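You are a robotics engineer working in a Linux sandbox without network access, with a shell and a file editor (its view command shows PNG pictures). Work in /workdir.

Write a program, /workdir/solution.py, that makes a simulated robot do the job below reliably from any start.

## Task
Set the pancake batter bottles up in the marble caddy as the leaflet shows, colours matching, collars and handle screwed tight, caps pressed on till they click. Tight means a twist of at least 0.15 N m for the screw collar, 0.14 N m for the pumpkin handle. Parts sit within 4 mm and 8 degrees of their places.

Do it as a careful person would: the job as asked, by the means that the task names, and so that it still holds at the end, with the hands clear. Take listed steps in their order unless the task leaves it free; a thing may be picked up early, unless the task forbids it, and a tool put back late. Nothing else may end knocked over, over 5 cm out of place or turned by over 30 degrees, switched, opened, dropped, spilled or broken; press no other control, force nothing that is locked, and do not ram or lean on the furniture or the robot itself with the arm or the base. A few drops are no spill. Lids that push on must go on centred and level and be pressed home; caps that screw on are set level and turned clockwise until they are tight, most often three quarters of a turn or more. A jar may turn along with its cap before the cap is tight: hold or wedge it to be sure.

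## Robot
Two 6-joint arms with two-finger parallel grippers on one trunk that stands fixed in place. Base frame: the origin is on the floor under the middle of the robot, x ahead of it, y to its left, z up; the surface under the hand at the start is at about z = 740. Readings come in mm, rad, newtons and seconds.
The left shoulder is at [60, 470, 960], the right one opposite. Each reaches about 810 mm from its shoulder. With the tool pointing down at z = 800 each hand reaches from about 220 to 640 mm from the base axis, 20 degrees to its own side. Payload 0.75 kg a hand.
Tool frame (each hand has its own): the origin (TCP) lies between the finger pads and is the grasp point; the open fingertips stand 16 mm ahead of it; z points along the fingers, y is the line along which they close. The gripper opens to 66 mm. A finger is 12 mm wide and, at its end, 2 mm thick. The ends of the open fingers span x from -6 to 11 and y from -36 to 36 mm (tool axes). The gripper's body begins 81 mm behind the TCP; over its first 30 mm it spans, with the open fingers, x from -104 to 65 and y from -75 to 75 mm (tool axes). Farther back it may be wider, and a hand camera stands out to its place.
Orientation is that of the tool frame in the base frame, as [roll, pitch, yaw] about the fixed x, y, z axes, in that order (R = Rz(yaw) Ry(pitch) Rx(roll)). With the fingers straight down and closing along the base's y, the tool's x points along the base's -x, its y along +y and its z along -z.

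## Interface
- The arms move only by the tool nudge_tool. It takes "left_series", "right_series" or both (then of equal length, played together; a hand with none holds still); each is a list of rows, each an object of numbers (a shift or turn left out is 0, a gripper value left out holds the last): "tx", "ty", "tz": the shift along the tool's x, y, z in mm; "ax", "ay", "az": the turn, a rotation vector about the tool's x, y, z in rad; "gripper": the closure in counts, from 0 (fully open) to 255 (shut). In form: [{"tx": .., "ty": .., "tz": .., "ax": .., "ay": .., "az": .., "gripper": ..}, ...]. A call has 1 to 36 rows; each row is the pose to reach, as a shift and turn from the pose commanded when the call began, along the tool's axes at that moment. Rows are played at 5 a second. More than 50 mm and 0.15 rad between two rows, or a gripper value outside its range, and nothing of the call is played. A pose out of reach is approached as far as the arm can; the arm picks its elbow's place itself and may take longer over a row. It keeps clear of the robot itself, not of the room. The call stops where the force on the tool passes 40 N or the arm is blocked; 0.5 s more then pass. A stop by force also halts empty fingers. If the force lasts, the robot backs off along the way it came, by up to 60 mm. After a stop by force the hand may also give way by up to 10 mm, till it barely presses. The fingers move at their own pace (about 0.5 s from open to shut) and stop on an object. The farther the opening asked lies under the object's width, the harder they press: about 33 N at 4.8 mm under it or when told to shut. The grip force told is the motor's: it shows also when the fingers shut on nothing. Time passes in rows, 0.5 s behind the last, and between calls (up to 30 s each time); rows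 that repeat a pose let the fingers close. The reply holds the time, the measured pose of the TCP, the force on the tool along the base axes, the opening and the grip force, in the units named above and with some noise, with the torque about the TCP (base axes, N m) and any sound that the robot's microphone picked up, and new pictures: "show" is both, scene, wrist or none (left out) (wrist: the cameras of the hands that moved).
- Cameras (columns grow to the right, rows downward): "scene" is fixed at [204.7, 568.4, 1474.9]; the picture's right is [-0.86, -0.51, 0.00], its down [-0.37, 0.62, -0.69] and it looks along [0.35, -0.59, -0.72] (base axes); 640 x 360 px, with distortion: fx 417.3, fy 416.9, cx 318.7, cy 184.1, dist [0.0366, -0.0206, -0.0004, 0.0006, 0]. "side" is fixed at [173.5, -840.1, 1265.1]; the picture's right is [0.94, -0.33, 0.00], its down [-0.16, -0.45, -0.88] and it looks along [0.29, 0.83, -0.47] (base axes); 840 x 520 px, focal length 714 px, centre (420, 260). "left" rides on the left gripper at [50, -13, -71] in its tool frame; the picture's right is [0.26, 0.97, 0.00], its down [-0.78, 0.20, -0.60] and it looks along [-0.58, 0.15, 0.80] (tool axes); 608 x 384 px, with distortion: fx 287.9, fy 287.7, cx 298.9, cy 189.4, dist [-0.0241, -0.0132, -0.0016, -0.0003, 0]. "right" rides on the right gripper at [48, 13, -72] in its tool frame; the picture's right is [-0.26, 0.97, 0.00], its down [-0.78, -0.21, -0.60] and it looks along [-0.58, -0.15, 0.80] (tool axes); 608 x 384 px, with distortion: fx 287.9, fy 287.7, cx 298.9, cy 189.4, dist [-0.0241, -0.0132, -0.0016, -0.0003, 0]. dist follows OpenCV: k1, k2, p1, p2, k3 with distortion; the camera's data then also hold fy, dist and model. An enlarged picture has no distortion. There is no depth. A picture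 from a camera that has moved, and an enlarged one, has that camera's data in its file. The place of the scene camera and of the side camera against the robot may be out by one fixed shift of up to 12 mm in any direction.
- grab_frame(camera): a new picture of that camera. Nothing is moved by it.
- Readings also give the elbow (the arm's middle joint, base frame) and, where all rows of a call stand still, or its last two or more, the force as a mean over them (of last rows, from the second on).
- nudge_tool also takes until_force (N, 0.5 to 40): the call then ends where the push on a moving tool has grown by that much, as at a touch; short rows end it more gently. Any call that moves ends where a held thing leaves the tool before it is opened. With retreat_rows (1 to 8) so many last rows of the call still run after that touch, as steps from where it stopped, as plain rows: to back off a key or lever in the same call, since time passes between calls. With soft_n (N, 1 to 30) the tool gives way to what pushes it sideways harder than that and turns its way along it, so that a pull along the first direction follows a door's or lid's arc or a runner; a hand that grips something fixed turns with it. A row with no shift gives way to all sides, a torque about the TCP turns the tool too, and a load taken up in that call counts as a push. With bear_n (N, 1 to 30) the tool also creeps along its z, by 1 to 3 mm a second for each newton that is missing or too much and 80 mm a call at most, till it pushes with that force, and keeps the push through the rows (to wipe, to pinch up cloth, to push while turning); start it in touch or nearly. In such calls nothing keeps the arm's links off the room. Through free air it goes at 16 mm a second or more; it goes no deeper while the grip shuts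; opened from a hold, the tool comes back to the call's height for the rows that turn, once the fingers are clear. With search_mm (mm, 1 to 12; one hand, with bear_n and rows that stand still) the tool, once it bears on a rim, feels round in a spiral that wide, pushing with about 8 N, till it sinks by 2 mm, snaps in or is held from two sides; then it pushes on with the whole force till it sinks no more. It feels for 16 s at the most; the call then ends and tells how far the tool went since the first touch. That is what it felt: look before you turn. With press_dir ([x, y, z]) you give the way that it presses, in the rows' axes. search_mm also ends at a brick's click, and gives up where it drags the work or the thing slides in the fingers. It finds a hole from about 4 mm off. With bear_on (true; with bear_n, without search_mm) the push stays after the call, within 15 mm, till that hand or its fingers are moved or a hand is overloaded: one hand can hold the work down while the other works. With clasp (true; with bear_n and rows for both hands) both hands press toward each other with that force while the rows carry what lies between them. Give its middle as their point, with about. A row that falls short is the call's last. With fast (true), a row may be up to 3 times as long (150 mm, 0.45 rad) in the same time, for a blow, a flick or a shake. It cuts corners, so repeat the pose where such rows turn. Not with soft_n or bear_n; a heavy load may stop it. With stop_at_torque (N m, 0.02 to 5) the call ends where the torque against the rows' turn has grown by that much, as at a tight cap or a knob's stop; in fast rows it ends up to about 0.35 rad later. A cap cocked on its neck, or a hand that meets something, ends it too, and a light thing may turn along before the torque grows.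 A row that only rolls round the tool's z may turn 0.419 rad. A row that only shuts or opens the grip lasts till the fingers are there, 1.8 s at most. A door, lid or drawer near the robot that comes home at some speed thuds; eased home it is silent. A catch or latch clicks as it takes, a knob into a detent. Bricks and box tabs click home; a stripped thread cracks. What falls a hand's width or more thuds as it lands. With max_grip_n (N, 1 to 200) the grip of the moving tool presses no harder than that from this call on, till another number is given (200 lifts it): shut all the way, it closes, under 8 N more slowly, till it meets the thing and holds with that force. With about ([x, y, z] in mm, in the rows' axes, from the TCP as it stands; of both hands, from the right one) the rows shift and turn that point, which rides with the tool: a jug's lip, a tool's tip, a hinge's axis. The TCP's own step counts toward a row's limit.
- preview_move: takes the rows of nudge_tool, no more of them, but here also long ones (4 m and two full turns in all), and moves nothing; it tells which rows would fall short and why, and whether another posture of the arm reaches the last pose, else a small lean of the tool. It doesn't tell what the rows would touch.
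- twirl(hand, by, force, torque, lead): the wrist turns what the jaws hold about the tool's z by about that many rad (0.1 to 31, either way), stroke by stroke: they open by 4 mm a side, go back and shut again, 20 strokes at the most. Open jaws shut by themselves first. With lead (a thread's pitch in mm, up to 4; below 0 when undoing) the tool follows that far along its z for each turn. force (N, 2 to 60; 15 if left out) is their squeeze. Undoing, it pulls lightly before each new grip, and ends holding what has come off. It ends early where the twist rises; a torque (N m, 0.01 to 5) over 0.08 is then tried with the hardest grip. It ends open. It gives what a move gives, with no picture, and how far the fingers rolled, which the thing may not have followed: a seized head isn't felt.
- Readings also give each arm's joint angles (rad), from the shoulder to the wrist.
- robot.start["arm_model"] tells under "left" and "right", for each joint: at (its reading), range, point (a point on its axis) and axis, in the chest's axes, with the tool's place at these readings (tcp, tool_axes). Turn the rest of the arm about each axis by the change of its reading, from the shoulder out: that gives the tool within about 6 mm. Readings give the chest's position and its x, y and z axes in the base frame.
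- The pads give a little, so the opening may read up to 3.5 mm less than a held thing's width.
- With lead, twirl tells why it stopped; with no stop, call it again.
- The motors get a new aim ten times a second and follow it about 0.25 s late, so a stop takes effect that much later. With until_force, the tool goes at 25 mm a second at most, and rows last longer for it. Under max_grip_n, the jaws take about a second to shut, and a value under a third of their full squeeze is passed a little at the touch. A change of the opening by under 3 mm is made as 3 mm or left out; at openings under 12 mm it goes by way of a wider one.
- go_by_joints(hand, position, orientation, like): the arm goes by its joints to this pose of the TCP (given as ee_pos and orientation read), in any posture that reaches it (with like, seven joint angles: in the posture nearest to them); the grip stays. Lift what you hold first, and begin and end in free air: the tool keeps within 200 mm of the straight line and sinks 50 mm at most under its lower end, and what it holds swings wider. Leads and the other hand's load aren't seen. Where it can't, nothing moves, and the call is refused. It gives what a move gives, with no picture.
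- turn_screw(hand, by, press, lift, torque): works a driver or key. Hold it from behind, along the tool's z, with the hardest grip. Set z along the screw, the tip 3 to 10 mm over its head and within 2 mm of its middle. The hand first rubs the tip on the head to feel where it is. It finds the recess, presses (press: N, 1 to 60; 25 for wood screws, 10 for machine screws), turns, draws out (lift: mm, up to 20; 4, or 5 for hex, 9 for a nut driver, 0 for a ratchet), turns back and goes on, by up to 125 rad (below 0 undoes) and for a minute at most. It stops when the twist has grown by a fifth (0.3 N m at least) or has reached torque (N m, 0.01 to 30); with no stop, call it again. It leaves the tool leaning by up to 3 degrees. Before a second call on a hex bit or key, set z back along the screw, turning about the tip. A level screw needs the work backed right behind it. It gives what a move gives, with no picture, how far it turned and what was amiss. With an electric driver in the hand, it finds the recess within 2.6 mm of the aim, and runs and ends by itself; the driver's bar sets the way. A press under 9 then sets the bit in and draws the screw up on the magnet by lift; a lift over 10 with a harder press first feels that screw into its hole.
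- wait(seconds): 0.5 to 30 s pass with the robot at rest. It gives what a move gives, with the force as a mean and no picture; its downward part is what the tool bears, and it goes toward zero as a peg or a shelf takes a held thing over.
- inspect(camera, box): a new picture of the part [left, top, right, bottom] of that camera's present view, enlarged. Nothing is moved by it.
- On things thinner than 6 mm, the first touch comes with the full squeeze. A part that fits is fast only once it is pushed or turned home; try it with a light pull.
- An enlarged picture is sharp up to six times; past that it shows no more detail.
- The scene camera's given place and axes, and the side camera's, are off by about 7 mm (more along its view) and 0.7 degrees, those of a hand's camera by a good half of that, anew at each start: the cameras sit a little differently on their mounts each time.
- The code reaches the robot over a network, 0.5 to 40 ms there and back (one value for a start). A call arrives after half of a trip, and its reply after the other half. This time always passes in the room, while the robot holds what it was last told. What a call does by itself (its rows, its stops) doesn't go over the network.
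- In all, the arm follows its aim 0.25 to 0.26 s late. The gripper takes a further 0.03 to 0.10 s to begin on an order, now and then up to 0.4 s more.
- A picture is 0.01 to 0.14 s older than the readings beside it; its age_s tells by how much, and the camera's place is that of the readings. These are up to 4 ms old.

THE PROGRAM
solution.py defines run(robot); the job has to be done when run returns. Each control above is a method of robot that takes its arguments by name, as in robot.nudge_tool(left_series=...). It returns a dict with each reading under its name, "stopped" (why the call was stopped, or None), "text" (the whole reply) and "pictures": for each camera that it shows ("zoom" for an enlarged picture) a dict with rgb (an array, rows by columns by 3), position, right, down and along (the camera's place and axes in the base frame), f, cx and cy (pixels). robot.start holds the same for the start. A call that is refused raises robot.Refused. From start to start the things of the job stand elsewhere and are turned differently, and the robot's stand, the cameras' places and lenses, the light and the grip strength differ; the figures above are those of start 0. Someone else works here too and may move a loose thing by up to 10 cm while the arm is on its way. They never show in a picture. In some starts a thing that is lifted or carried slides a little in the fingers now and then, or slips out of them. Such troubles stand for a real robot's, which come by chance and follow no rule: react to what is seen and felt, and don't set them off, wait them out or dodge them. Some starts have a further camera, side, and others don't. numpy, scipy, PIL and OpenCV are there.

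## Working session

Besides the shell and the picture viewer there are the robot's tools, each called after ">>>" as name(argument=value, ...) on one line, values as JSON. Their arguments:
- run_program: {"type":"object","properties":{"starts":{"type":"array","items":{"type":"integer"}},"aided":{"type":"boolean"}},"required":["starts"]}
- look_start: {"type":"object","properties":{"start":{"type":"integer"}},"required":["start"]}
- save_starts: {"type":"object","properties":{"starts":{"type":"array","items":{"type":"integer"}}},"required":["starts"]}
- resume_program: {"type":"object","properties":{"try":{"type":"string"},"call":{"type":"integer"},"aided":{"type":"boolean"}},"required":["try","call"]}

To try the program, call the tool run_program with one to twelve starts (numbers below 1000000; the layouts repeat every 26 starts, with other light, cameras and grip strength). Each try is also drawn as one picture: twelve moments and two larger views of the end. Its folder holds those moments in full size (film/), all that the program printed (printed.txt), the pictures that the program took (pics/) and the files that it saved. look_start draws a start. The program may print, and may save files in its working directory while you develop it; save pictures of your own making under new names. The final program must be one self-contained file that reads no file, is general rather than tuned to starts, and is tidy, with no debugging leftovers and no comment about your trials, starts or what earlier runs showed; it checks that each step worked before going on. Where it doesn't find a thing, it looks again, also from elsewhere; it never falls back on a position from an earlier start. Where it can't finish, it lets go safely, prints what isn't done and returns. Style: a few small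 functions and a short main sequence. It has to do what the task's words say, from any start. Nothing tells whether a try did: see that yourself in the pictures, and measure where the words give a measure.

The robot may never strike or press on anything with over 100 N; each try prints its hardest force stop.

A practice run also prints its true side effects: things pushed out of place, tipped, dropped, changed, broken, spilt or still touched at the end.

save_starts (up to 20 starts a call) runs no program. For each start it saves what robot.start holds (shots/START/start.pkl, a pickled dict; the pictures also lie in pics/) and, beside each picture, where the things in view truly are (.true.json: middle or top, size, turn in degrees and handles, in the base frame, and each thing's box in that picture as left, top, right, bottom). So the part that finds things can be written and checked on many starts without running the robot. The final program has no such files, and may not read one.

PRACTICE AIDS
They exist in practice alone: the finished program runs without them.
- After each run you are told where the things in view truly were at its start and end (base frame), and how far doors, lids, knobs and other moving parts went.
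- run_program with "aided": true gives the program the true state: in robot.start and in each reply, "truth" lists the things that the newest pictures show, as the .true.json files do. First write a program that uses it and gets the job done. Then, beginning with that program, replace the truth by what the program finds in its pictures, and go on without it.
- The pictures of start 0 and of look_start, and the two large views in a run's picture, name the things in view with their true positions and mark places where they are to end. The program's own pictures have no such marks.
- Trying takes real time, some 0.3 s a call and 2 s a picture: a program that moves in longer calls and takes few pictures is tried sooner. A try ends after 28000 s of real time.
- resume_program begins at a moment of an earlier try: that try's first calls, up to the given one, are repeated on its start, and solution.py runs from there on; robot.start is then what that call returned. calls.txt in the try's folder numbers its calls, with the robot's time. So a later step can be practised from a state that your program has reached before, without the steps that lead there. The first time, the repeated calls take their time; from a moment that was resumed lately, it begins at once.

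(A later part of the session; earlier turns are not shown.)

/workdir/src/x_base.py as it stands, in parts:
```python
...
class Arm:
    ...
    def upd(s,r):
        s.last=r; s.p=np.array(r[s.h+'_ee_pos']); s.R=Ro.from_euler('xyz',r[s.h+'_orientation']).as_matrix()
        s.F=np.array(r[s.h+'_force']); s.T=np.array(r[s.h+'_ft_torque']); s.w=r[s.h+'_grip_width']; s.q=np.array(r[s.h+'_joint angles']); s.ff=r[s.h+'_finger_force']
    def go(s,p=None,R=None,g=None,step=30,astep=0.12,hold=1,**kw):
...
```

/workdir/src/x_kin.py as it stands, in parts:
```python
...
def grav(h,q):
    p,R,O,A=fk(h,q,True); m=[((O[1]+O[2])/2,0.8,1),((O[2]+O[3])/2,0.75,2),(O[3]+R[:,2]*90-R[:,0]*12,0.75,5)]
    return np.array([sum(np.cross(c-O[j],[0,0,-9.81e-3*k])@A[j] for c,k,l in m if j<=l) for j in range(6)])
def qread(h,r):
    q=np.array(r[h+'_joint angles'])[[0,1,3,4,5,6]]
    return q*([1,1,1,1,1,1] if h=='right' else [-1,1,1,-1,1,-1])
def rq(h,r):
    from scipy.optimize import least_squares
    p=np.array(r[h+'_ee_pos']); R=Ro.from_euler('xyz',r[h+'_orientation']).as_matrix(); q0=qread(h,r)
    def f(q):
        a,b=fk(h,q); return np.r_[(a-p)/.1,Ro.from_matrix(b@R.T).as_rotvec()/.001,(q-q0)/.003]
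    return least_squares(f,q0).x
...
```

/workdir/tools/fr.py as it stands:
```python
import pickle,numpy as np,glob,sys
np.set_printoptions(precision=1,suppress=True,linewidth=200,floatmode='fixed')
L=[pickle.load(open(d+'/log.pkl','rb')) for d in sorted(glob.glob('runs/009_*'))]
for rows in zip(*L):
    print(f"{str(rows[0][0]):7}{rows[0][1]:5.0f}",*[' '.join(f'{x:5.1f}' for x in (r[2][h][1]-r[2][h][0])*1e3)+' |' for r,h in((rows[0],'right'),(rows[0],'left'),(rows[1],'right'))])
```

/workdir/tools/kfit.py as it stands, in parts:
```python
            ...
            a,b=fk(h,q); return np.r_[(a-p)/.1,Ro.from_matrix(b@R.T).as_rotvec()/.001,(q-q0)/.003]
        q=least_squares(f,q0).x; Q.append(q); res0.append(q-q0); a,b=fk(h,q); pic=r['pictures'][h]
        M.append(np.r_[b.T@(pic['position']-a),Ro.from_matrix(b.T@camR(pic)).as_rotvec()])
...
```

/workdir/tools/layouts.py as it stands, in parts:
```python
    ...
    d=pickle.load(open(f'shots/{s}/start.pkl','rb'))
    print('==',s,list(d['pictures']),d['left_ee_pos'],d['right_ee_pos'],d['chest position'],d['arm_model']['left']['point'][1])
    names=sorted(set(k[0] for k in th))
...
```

```bash
cd /workdir; python3 tools/fr.py
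```

```text
None       4  -0.3  36.6   1.7  -5.2   8.9   8.1 |  -5.8   6.2   1.4   8.9   3.9  -7.0 |  -0.1  10.1  14.9  -4.0   8.9   7.5 |
0.04       5   3.2   6.5  23.4  -4.4  -0.5   4.7 |   0.4   8.2  18.5  -5.1   2.0  12.1 |   0.2   7.5  20.6  -8.7   0.5  14.6 |
0          6   3.3   6.9  23.3  -2.6   0.1   5.3 |   0.7   9.5  14.5  -3.2   7.0  11.2 |   0.7   8.5  18.4  -9.2   1.4  15.5 |
0          7   3.3   7.1  22.7  -2.6   0.4   5.3 |   0.6   9.8  13.8  -3.1   7.3  10.9 |   0.5   8.3  19.1  -7.2   0.2  13.7 |
0          7   3.2   7.3  22.3  -2.6   0.4   5.3 |   1.0  10.0  13.1  -3.1   7.7  11.1 |   0.4   8.5  18.5  -7.2   0.5  13.7 |
-0.003     8   5.8  10.7  15.7  -4.8   5.0   1.3 |   3.1  12.6   9.5   8.9   3.3  -3.4 |   3.3  11.5  15.0  -1.9   5.0   7.7 |
-0.003     9   2.7  13.4  13.7   4.0   4.5  -3.3 |   4.3  15.9   6.1   7.9  -0.9  -5.6 |   6.4  16.5   8.1  -3.5   6.5   2.9 |
-0.003    10   6.0  16.3   9.9  -2.0   2.0  -2.7 |   4.9  19.3   5.1   3.6  -3.3  -5.5 |   5.8  18.7   6.8  -0.4   7.5  -1.3 |
-0.003    10   5.9  20.2   6.4   0.4   3.3  -0.6 |   5.9  21.6   3.2   6.3  -0.2  -7.4 |   8.5  22.6   3.0  -0.6   6.9  -1.8 |
-0.003    11   3.3  23.1   2.9   3.6   6.6  -4.0 |   4.8  24.3   3.9   3.5   0.9  -9.4 |   8.9  24.8   5.6  -5.7   2.2  -0.2 |
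-0.003    12   4.7  25.8   5.9   1.5   4.0  -7.5 |   0.6  26.6   2.0   7.9   1.0  -8.7 |   6.6  28.1   3.2  -0.6   5.6  -3.6 |
-0.003    13   5.4  28.6   5.1   0.0   2.1  -4.5 |   3.2  29.2  -0.8   7.0   6.6 -10.0 |   5.7  30.9   0.1   2.0   8.1  -3.9 |
-0.003    14   3.8  31.0   2.9   5.0   7.1  -9.4 |   6.3  28.3   0.4   4.8   5.2  -6.2 |   9.1  33.9   6.9  -4.9  -2.0  -0.3 |
-0.003    14   5.3  33.4   2.3   3.1   9.3  -3.8 |   6.8  26.8   2.3   2.8   5.7  -5.3 |   5.9  36.1   4.3  -1.8   1.5  -3.6 |
-0.003    15   3.9  36.5   2.1   5.0   7.0  -5.1 |   4.5  28.8   2.5   4.6   0.2  -9.2 |   7.7  39.7   1.6   2.6   3.8  -3.8 |
-0.003    16   5.4  38.6  -0.7  -1.7   7.1   1.0 |   5.6  29.8   0.9  -0.7   4.1   3.6 |   6.1  42.0  -1.5   1.9   9.3  -5.1 |
-0.003    17   6.0  37.4  -0.6   0.5  10.5  -0.2 |   4.9  31.4  -1.2   2.7   6.7  -1.0 |   9.1  40.7  -2.7  -7.0   7.3   1.1 |
-0.003    18   3.2  40.7  -3.0   1.7  11.2  -3.1 |   3.6  30.3  -2.9   8.0   8.5  -4.7 |   7.7  43.0  -7.1  -3.7  11.3  -3.1 |
-0.003    19   4.5  41.9  -5.2   3.4  12.9  -8.4 |   1.5  29.8   0.7   9.4   0.4 -11.1 |   6.7  37.2   1.9  -0.6   3.1  -4.9 |
0         19   4.4  41.3  -4.1   3.1  11.0  -8.9 |   1.7  29.7   0.9   7.5   1.2  -9.7 |   6.3  37.0   2.3  -0.4   3.1  -5.2 |
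0         20   4.5  40.7  -3.3   2.2  10.6  -6.8 |   1.5  29.3   1.5   7.5   1.1  -9.8 |   6.4  36.5   2.8  -1.3   2.5  -3.2 |
0.003     21   2.1  36.8   0.2  -5.8   4.0   0.6 |  -1.5  26.9   3.3   3.7   1.8  -3.8 |   3.4  33.2   7.1  -3.2   4.3   2.4 |
0.003     22  -1.0  33.9   4.2  -8.3   1.6   3.6 |  -4.0  22.6   8.1   5.1   0.8   1.2 |   0.4  30.5   8.9  -2.2   4.4   7.7 |
0.003     22  -2.6  31.1   6.4  -8.0   0.1   6.0 |  -7.3  19.2  11.5   1.9  -3.1   4.4 |  -2.9  26.7  13.0  -3.1  -0.1   6.8 |
0.003     23  -1.9  27.7  10.0  -6.9  -3.5   7.4 |  -6.0  16.6  12.4   5.6   8.0  -0.7 |  -4.2  23.1  15.0  -9.4  -0.4  11.4 |
0.003     24  -2.2  23.8  13.5  -6.1   2.2  10.8 |  -6.1  13.8  15.1   0.5   3.8   3.3 |  -6.9  19.9  11.6   0.7   9.9   1.6 |
0.003     25  -2.7  21.1  16.3  -8.0  -0.3  14.4 |  -7.8  10.9  14.1   3.8   3.2   3.8 |  -3.0  17.2  14.6  -9.1  -0.6   7.5 |
0.003     25  -5.6  18.2  18.9   2.5  -2.0   1.8 |  -8.3   7.8  15.8   7.1   3.3  -3.4 |  -6.1  14.0  12.4  -6.8   8.7   9.8 |
0.003     26  -3.6  15.2  20.9   0.5  -3.5   4.5 |  -7.9  10.2  16.4   3.7  -1.3  -0.0 |  -5.7  11.8  14.4  -5.9   4.0   4.7 |
0.003     27  -3.0  13.4  11.9  -5.0   3.9   7.9 |  -7.8  10.7  13.9   3.7   3.8   3.6 |  -5.3   8.4  18.1  -3.8   1.0   8.6 |
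0.003     28  -5.5  13.8  10.5  -2.5   5.0   8.4 |  -6.4  11.0  11.1   5.5   7.0  -0.9 |  -5.3   9.7  14.3  -4.8   5.3   5.4 |
0.003     28  -6.0  13.3  12.8  -2.6   3.2   0.8 |  -5.9   7.9  15.6   2.2   2.5   3.3 |  -3.0   7.3  16.3  -9.4  -2.5   9.8 |
0.003     29  -3.4  10.1  16.2  -4.8   0.0   3.6 |  -2.8   9.4  16.1   0.2   3.9   6.1 |  -5.8  10.2  15.5  -6.1   5.0   7.6 |
0.003     30  -6.8  13.3  11.5   1.1   5.7   4.5 |  -4.3   8.2  16.1  -2.1   4.0   8.8 |  -4.1   8.7  16.1  -6.8   3.3   5.9 |
0.003     31  -3.3  10.1  14.0  -3.6   0.8   5.7 |  -1.9   8.6  16.4  -3.6   6.2  12.2 |  -6.7   8.9  19.5  -3.6  -0.1   7.6 |
0         31  -2.8  10.2  13.8  -1.2  -1.7   5.3 |  -1.8   8.7  15.9  -3.6   6.4  12.1 |  -6.6   9.4  18.8  -3.6   0.1   7.8 |
0         32  -2.8  10.3  13.9  -1.1  -1.8   5.2 |  -1.7   8.9  15.4  -3.5   6.7  12.0 |  -6.5   9.5  18.3  -3.3   0.5   6.9 |
-0.04     33  -2.9  41.6  -5.3   9.7  14.7 -13.1 |   6.5  29.0   1.0   4.2   3.5  -3.8 |   2.2  36.0   6.3   5.8   4.7  -8.0 |
0         34  -3.6  39.0  -0.8   2.3   9.0  -5.3 |   6.8  28.4   2.3   2.1   3.0  -2.8 |   1.2  35.8   5.7   3.4   5.6  -6.7 |
0         34  -3.6  38.7  -0.3   2.3   8.9  -5.3 |   6.9  28.1   2.7   2.1   3.0  -2.7 |   1.3  35.4   6.1   3.4   5.6  -6.6 |
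0.04      35  -1.3  14.0  14.4  -7.2  -0.7   6.0 |  -4.0   4.6  19.3   2.5   0.4   4.8 |  -1.6   7.6  18.5  -4.2   3.0   6.0 |
0         36  -0.8  15.2  13.0  -7.1  -0.4   6.2 |  -3.5   5.6  17.2   3.0   3.1   3.9 |  -1.8   8.8  16.9   1.3   4.9   1.6 |
0         37  -0.9  15.6  12.3  -7.1   0.1   6.2 |  -3.7   5.3  17.5   2.7   1.6   4.6 |  -1.7   9.1  16.1   1.2   5.3   1.8 |
wait      38  -1.4  16.0  11.1  -4.8   0.5   4.4 |  -3.1   7.6  16.7   2.7   2.1   4.8 |  -1.9   9.6  15.1   1.6   5.6   1.5 |
wait      41  -1.5  17.4   8.6  -4.9   1.5   4.6 |  -3.0   7.7  15.6   2.6   1.5   5.3 |  -1.8  10.4  13.6   1.5   6.1   1.8 |
wait      47  -0.9  18.4   7.1  -6.5   0.4   5.5 |  -2.8   8.8  12.1   3.3   1.9   3.0 |  -1.7  11.4  12.0   0.8   5.0   2.5 |
-0.02     49   2.4  37.6  -0.7  -4.2   6.6  -3.5 |   3.8  28.3  -3.0   6.6   8.5  -9.9 |   5.6  31.3  -0.6  -3.6  11.8  -0.7 |
0         50   2.5  37.1   0.2  -5.1   6.1  -1.5 |   3.7  28.1  -2.7   6.6   8.4  -9.9 |   5.6  31.3  -0.6  -3.6  11.8  -0.7 |
0.02      51  -1.8  17.5  18.9  -3.2  -1.6   8.2 |  -3.0   8.4  17.6  -0.4  -1.1  12.2 |  -2.9  11.1  17.1  -5.5   2.3   6.9 |
0         52  -1.5  17.2  19.1  -3.7  -2.9   8.1 |  -2.9   8.5  17.1  -0.3  -0.8  12.1 |  -2.8  11.2  16.5  -5.6   2.8   7.2 |
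-0.04     53   0.1  39.6  -6.5   0.4  14.6  -5.8 |   3.3  30.1  -5.3  12.0   8.9 -11.9 |   3.7  34.2   8.1  -0.8   2.1  -0.8 |
0         54  -0.0  39.5  -6.4   0.5  14.6  -5.9 |   3.3  29.8  -4.9  11.6   8.7 -11.6 |   3.9  33.5   9.4  -1.1   0.2  -1.1 |
0.04      55   1.6   6.2  22.1  -3.6  -2.7   9.7 |   1.4   8.7  12.1   3.2   4.1   6.3 |   0.3  -1.7  37.1  -8.7  -7.8  13.3 |
0         56   1.7   6.5  21.3  -3.7  -2.4   9.9 |   1.0   8.7  11.8   4.1   3.1   5.7 |   0.4  -1.3  36.5  -8.8  -7.7  13.4 |
```

```bash
cd /workdir
python3 - <<'E'
import sys; sys.path.insert(0,'src')
from x_base import *
exec(open('src/x_kin.py').read())
print(grav('right',[0.35,0.5,1.25,0.2,0.7,0.1]),grav('left',[-0.45,0.1,1.8,-0.5,0.8,0.3]))
E
cat > src/10_geom.py <<'E'
"""Sets up the pancake batter set: bottles, nozzles, collars, caps, then the handle.

Lengths are in mm and angles in rad, in the base frame. Poses are 4 x 4 matrices.
"""
import itertools

import cv2
import numpy as np
from scipy.optimize import least_squares
from scipy.spatial import ConvexHull
from scipy.spatial.transform import Rotation

TABLE = 740.0
UP = np.array([0.0, 0.0, 1.0])
DEG = np.pi / 180


class Failed(Exception):
    """A step did not work."""


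# ---------------------------------------------------------------- poses

def unit(v):
    return v / np.linalg.norm(v, axis=-1, keepdims=True)


def shift(x=0.0, y=0.0, z=0.0):
    pose = np.eye(4)
    pose[:3, 3] = x, y, z
    return pose


def turn(axis, angle):
    """Turn about the x, y or z axis (0, 1, 2); an array of angles gives an array of poses."""
    pose = np.tile(np.eye(4), np.shape(angle) + (1, 1))
    i, j = (axis + 1) % 3, (axis + 2) % 3
    pose[..., i, i] = pose[..., j, j] = np.cos(angle)
    pose[..., j, i], pose[..., i, j] = np.sin(angle), -np.sin(angle)
    return pose


def as_pose(step):
    """The pose made of a shift and a rotation vector."""
    pose = shift(*step[:3])
    pose[:3, :3] = Rotation.from_rotvec(step[3:]).as_matrix()
    return pose


def as_step(pose):
    return np.r_[pose[:3, 3], Rotation.from_matrix(pose[:3, :3]).as_rotvec()]


def carry(pose, points):
    return points @ np.swapaxes(pose[..., :3, :3], -1, -2) + pose[..., None, :3, 3]


def between(a, b, share):
    return a @ as_pose(as_step(np.linalg.inv(a) @ b) * share)


def pointing(heading, tilt):
    """Fingers down, leaning by tilt toward heading, closing level, the camera underneath."""
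    return turn(2, heading) @ turn(1, np.pi - tilt)


def lean(pose):
    return np.arccos(np.clip(pose[2, 2], -1, 1))


E
cat > src/20_arm.py <<'E'
# ---------------------------------------------------------------- arms

UPPER_ARM, FOREARM, HAND_LENGTH = np.array([60.0, 0.0, 300.0]), 300.0, 199.7
JOINT_LOW = np.array([-2.9, -1.6, 0.42, -2.8, 0.2, -2.8])
JOINT_HIGH = np.array([2.9, 1.19, 2.85, 2.8, 2.05, 2.8])
ROW_KEYS = ("tx", "ty", "tz", "ax", "ay", "az")
OPEN = 66.0


def links(shoulder, q):
    """Poses of the elbow, the wrist and the tool at the joint angles q."""
    q = np.moveaxis(q, -1, 0)
    elbow = shift(*shoulder) @ turn(2, q[0]) @ turn(1, q[1]) @ shift(*UPPER_ARM)
    wrist = elbow @ turn(1, q[2]) @ shift(z=FOREARM)
    return elbow, wrist, wrist @ turn(2, q[3]) @ turn(1, q[4]) @ turn(2, q[5]) @ shift(z=HAND_LENGTH)


def joints_for(shoulder, tool):
    """Joint angles (elbow up, wrist bent down) of tool poses; NaN where out of reach."""
    reach = tool[..., :3, 3] - HAND_LENGTH * tool[..., :3, 2] - shoulder
    span, upper = np.linalg.norm(reach, axis=-1), np.linalg.norm(UPPER_ARM)
    waist, slope = np.arctan2(reach[..., 1], reach[..., 0]), np.arccos(reach[..., 2] / span)
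    with np.errstate(invalid="ignore"):
        lift = slope - np.arccos((upper ** 2 + span ** 2 - FOREARM ** 2) / (2 * upper * span))
        fore = slope + np.arccos((FOREARM ** 2 + span ** 2 - upper ** 2) / (2 * FOREARM * span))
    lift = lift - np.arctan2(UPPER_ARM[0], UPPER_ARM[2])
    m = turn(1, -fore) @ turn(2, -waist) @ tool
    return np.stack([waist, lift, fore - lift, np.arctan2(m[..., 1, 2], m[..., 0, 2]),
                     np.arccos(np.clip(m[..., 2, 2], -1, 1)), np.arctan2(m[..., 2, 1], -m[..., 2, 0])], -1)


class Arm:
    """One arm. q holds the joint angles as read, aim the commanded ones, zero the encoders' errors."""

    def __init__(self, robot, name):
        self.robot, self.name, self.side = robot, name, 1 if name == "left" else -1
        self.shoulder = np.add(robot.start["chest position"], robot.start["arm_model"][name]["point"][1])
        self.zero, self.mount = np.zeros(6), np.eye(4)
        self.held, self.grasp = None, None
        self.read(robot.start)
        self.aim = self.q - self.sag(self.q)
        self.eye = np.linalg.inv(self.forward(self.q)) @ camera_pose(robot.start["pictures"][name])

    def forward(self, q):
        return links(self.shoulder, q)[2]

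    def solve(self, tool):
        """The readings at which the tool truly has this pose."""
        return joints_for(self.shoulder, tool) - self.zero

    @property
    def tool(self):
        return self.forward(self.q + self.zero)

    def read(self, reply):
        get = lambda key: np.array(reply[f"{self.name}_{key}"], float)
        told = shift(*get("ee_pos"))
        told[:3, :3] = Rotation.from_euler("xyz", get("orientation")).as_matrix()
        coarse = np.delete(get("joint angles"), 2) * [-self.side, 1, 1, -self.side, 1, -self.side]
        step = np.r_[as_step(np.linalg.inv(self.forward(coarse)) @ told), np.zeros(6)]
        weight = 1 / np.repeat([0.1, 0.001, 0.003], [3, 3, 6])
        self.q = coarse + np.linalg.lstsq(np.r_[self.jacobian(coarse), np.eye(6)] * weight[:, None], step * weight)[0]
        self.force, self.torque = get("force"), get("ft_torque")
        self.width, self.squeeze = float(get("grip_width")), float(get("finger_force"))

    def jacobian(self, q):
        """The tool's motion, in its own axes, for a turn of each joint."""
        moved = np.linalg.inv(self.forward(q)) @ self.forward(q + 1e-5 * np.eye(6))
        return np.array([as_step(m) for m in moved]).T / 1e-5

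    def sag(self, q):
        """How far the joints hang off their aim under the arm's weight."""
        elbow, wrist, tool = (np.hypot(*(link[:2, 3] - self.shoulder[:2])) for link in links(self.shoulder, q))
        return np.array([0, 2.6e-5 * (elbow + wrist) + 1.0e-5 * tool, 0.007, 0, 0.004, 0])

    def slack(self, q):
        """How far the joints trail their aim by friction."""
        return np.array([0.004, 0.55 * self.sag(q)[1], 0.008, 0.003, 0.003, 0.005])

    def aims(self, path):
        """The aims that lead the joints along the path in spite of sag and friction."""
        at, lead, aims = self.q, np.zeros(6), []
        for q in path:
            moves = np.abs(q - at) > 0.001
            at, lead = np.where(moves, q, at), np.where(moves, np.sign(q - at), lead)
            aims.append(q - self.sag(q) + 0.9 * lead * self.slack(q))
        return aims

    def rows(self, aims, widths=None):
        back = np.linalg.inv(self.forward(self.aim))
        rows = [dict(zip(ROW_KEYS, as_step(back @ self.forward(aim)).tolist())) for aim in aims]
        for row, width in zip(rows, widths or ()):
            if width is not None:
                row["gripper"] = round(255 * (1 - np.clip(width / OPEN, 0, 1)))
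        return rows

    def rest_aim(self, travel):
        """After a free move, the readings tell where the aim must lie."""
        centre, slack = self.q - self.sag(self.q), self.slack(self.q)
        lead = np.clip(self.aim - centre, -1.3 * slack, 1.3 * slack)
        self.aim = centre + np.where(np.abs(travel) > 0.01, (lead + np.sign(travel) * slack) / 2, lead)

    def play(self, aims, widths=None, **options):
        """Plays the aims as rows; tells whether they ran to their end."""
        for i in range(0, len(aims), 36):
            rows = self.rows(aims[i:i + 36], widths and widths[i:i + 36])
            self.reply = self.robot.nudge_tool(**{self.name + "_series": rows}, **options)
            self.read(self.reply)
            self.aim = self.q - self.sag(self.q) if self.reply["stopped"] else aims[i:i + 36][-1]
            if self.reply["stopped"]:
                return False
        return True

    def sweep(self, start, goal, mm=40, rad=0.12):
        """Joint angles on the straight way from start to goal, a row apart."""
        fine = self.forward(np.linspace(start, goal, 9))
        steps = np.array([as_step(s) for s in np.linalg.inv(fine[:-1]) @ fine[1:]])
        count = 8 * max(np.linalg.norm(steps[:, :3], axis=1).max() / mm, np.linalg.norm(steps[:, 3:], axis=1).max() / rad,
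                        np.abs(goal - start).max() / 1.6)
        return list(np.linspace(start, goal, int(count) + 2)[1:])

    def line(self, start, goal, mm=20):
        """Joint angles that take the tool along a straight line, a row apart."""
        step = as_step(np.linalg.inv(start) @ goal)
        count = int(max(np.linalg.norm(step[:3]) / mm, np.linalg.norm(step[3:]) / 0.1)) + 1
        path = [self.solve(between(start, goal, (i + 1) / count)) for i in range(count)]
        if np.isnan(path).any():
            raise Failed(f"out of the {self.name} arm's reach")
        return path

    def follow(self, path, width=None, **options):
        """Moves through free air."""
        before = path[-2] if len(path) > 1 else self.q
        path = list(path) + [path[-1]]
        done = self.play(self.aims(path), [width] * len(path), **options)
        if done:
            self.rest_aim(path[-1] - before)
        return done

    def settle(self, goal, across=0.5, height=2.0):
        """Brings the TCP to the goal; the wrist, which sticks least, does the last millimetres."""
        for _ in range(8):
            tool = self.tool
            miss = goal[:3, 3] - tool[:3, 3]
            twist = np.linalg.norm(as_step(np.linalg.inv(tool) @ goal)[3:])
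            if np.hypot(*miss[:2]) > 2.5 or abs(miss[2]) > height or twist > 1.2 * DEG:
                step = self.solve(goal) - self.q
            elif np.hypot(*miss[:2]) > across:
                step, jacobian = np.zeros(6), self.jacobian(self.q + self.zero)[:, 3:]
                step[3:] = np.linalg.solve(np.r_[(tool[:3, :3] @ jacobian[:3])[:2], jacobian[5:]], [*miss[:2], 0])
            else:
                return
            self.follow([self.q + step])

    def grip(self, width, force=200):
        self.play([self.aim], [width], max_grip_n=force)


E
cat > src/30_view.py <<'E'
# ---------------------------------------------------------------- pictures

def camera_pose(picture):
    pose = shift(*picture["position"])
    pose[:3, :3] = Rotation.from_matrix(np.c_[picture["right"], picture["down"], picture["along"]]).as_matrix()
    return pose


class View:
    """A picture from a hand's camera, freed of distortion."""

    def __init__(self, arm, picture):
        self.arm, self.q, self.width = arm, arm.q, arm.width
        self.on_tool = np.linalg.inv(arm.forward(arm.q)) @ camera_pose(picture)
        self.focal = np.array([picture["f"], picture.get("fy", picture["f"])])
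        self.centre = np.array([picture["cx"], picture["cy"]])
        self.rgb = picture["rgb"]
        self.size = np.array(self.rgb.shape[1::-1])
        if "dist" in picture:
            lens = np.r_[np.c_[np.diag(self.focal), self.centre], [[0, 0, 1]]]
            self.rgb = cv2.undistort(self.rgb, lens, np.array(picture["dist"], float))

    @property
    def tool(self):
        return self.arm.forward(self.q + self.arm.zero)

    @property
    def pose(self):
        return self.tool @ self.arm.mount @ self.on_tool

    def project(self, points):
        seen = carry(np.linalg.inv(self.pose), points)
        return seen[..., :2] / np.maximum(seen[..., 2:], 1.0) * self.focal + self.centre

    def rays(self, pixels):
        """Directions of pixels in the camera's axes."""
        return unit(np.c_[(pixels - self.centre) / self.focal, np.ones(len(pixels))])


E
cat > src/dev_survey.py <<'E'
import pickle, time
np.set_printoptions(precision=2, suppress=True, linewidth=170)
SURVEY = [(270, 170, 1020, 25, -10, 0), (380, 140, 1000, 0, 5, 0), (440, 160, 930, 12, 35, 0), (480, 135, 920, 68, 38, 0),
          (490, 230, 960, 45, 15, 25), (560, 330, 960, 25, 15, -20), (560, 420, 970, -15, 10, 0), (420, 400, 940, 50, 30, 0),
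          (290, 420, 1020, 5, -5, 0), (250, 300, 1000, 70, 0, 0), (350, 260, 930, 20, 15, -45), (330, 200, 1060, 40, 15, 30)]
def survey_pose(arm, x, y, z, heading, tilt, roll):
    return shift(x, arm.side*y, z) @ pointing(-arm.side*heading*DEG, tilt*DEG) @ turn(2, arm.side*roll*DEG)
def run(robot):
    arms=[Arm(robot,'left'),Arm(robot,'right')]; log=[]; t0=time.time()
    for s in SURVEY:
        paths=[a.sweep(a.q,a.solve(survey_pose(a,*s))) for a in arms]
        n=max(map(len,paths))+1
        aims=[a.aims(p+[p[-1]]*(n-len(p))) for a,p in zip(arms,paths)]
        r=robot.nudge_tool(**{a.name+'_series':a.rows(m) for a,m in zip(arms,aims)},show='wrist')
        for a,m,p in zip(arms,aims,paths):
            q0=a.q; a.read(r); a.aim=m[-1]; print(a.name[0],n,(a.q-p[-1])*1e3,np.sign(p[-1]-q0),r['stopped'],file=open('log.txt','a')); a.rest_aim(p[-1]-q0)
        log.append(r)
    z=[robot.inspect(camera=a.name,box=[170,70,430,234])['pictures']['zoom'] for a in arms]
    pickle.dump((robot.start,log,z),open('log.pkl','wb'))
    a=arms[1]; rng=np.random.default_rng(0)
    for k in range(6):
        T=shift(500+rng.uniform(-20,20),-110+rng.uniform(-20,20),930)@pointing(rng.uniform(20,60)*DEG,40*DEG)
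        a.follow(a.sweep(a.q,a.solve(T))); e0=a.tool[:3,3]-T[:3,3]; t=a.reply['time_s']; a.settle(T)
        e1=a.tool[:3,3]-T[:3,3]; n=a.reply['time_s']-t; ang=np.degrees(as_step(np.linalg.inv(T)@a.tool)[3:]); o=[]
        T1=shift(z=-8)@T; a.follow(a.line(T,T1,4)); o.append(a.tool[:3,3]-T1[:3,3])
        T2=shift(z=-24)@T; a.follow(a.line(T1,T2,4)); o.append(a.tool[:3,3]-T2[:3,3])
        print(e0,e1,round(n,1),ang,*o,file=open('log.txt','a'))
    print(time.time()-t0)
E
cat > tools/build.sh <<'E'
#!/bin/bash
cd /workdir; cat src/[1-9]*.py "$@" > solution.py; python3 -c "import ast;ast.parse(open('solution.py').read())"
E
chmod +x tools/build.sh; tools/build.sh src/dev_survey.py; python3 - <<'E'
import pickle
exec(open('solution.py').read())
class R: start=pickle.load(open('shots/0/start.pkl','rb'))
arms=[Arm(R,'left'),Arm(R,'right')]
for a in arms: print(a.q, a.tool[:3,3], a.solve(a.tool), a.sag(a.q)*1e3)
a=arms[1]; print(a.sag(np.array([0.35,0.5,1.25,0.2,0.7,0.1]))*1e3,a.sag(np.array([0.45,0.1,1.8,0.5,0.8,0.3]))*1e3)
prev=a.q
for s in SURVEY:
    q=a.solve(survey_pose(a,*s)); p=a.sweep(prev,q); T=a.forward(np.array(p)); prev=q
    box=np.array([[x,y,z] for x in(-104,65) for y in(-75,75) for z in (-81,-130)])
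    print(q,len(p),T[:,2,3].min().round(),carry(T,box)[...,1].max().round())
E
```

```text
[ 0.    7.41  3.75 -0.06  0.48  0.02] [ 0.    5.18  3.51  0.21  0.3  -0.03]
[-1.06  0.32  1.16 -0.    1.69 -1.06] [ 277.33   81.86 1055.93] [-1.06  0.32  1.16 -0.    1.69 -1.06] [ 0.   20.03  7.    0.    4.    0.  ]
[ 0.63  0.29  1.44 -0.    1.43  0.62] [ 412.41 -214.2   981.5 ] [ 0.63  0.29  1.44 -0.    1.43  0.62] [ 0.   19.52  7.    0.    4.    0.  ]
[ 0.   24.09  7.    0.    4.    0.  ] [ 0.   16.74  7.    0.    4.    0.  ]
[0.92 0.13 1.55 0.08 1.62 0.48] 5 989.0 -49.0
[ 0.83  0.31  1.35 -0.07  1.42  0.84] 5 1000.0 -50.0
[ 0.82  0.24  1.83 -0.59  0.63  1.01] 6 930.0 -70.0
[ 0.53  0.38  1.67  0.67  0.65 -1.1 ] 11 905.0 -60.0
[ 0.48  0.32  1.49  0.09  1.08 -0.78] 5 927.0 -83.0
[0.26 0.41 1.36 0.05 1.12 0.15] 10 960.0 -128.0
[ 0.13  0.41  1.32 -0.07  1.26  0.4 ] 4 962.0 -283.0
[-0.02 -0.08  2.18  0.58  0.79 -1.26] 12 940.0 -312.0
[ 0.21 -0.34  2.06  0.01  1.51  0.12] 11 946.0 -298.0
[ 0.73 -0.32  2.11  0.    1.36 -0.49] 10 1000.0 -177.0
[ 0.67 -0.06  2.11 -0.11  0.84  1.17] 15 930.0 -163.0
[ 0.8  -0.1   1.71 -0.03  1.27 -0.42] 14 939.0 -91.0
```

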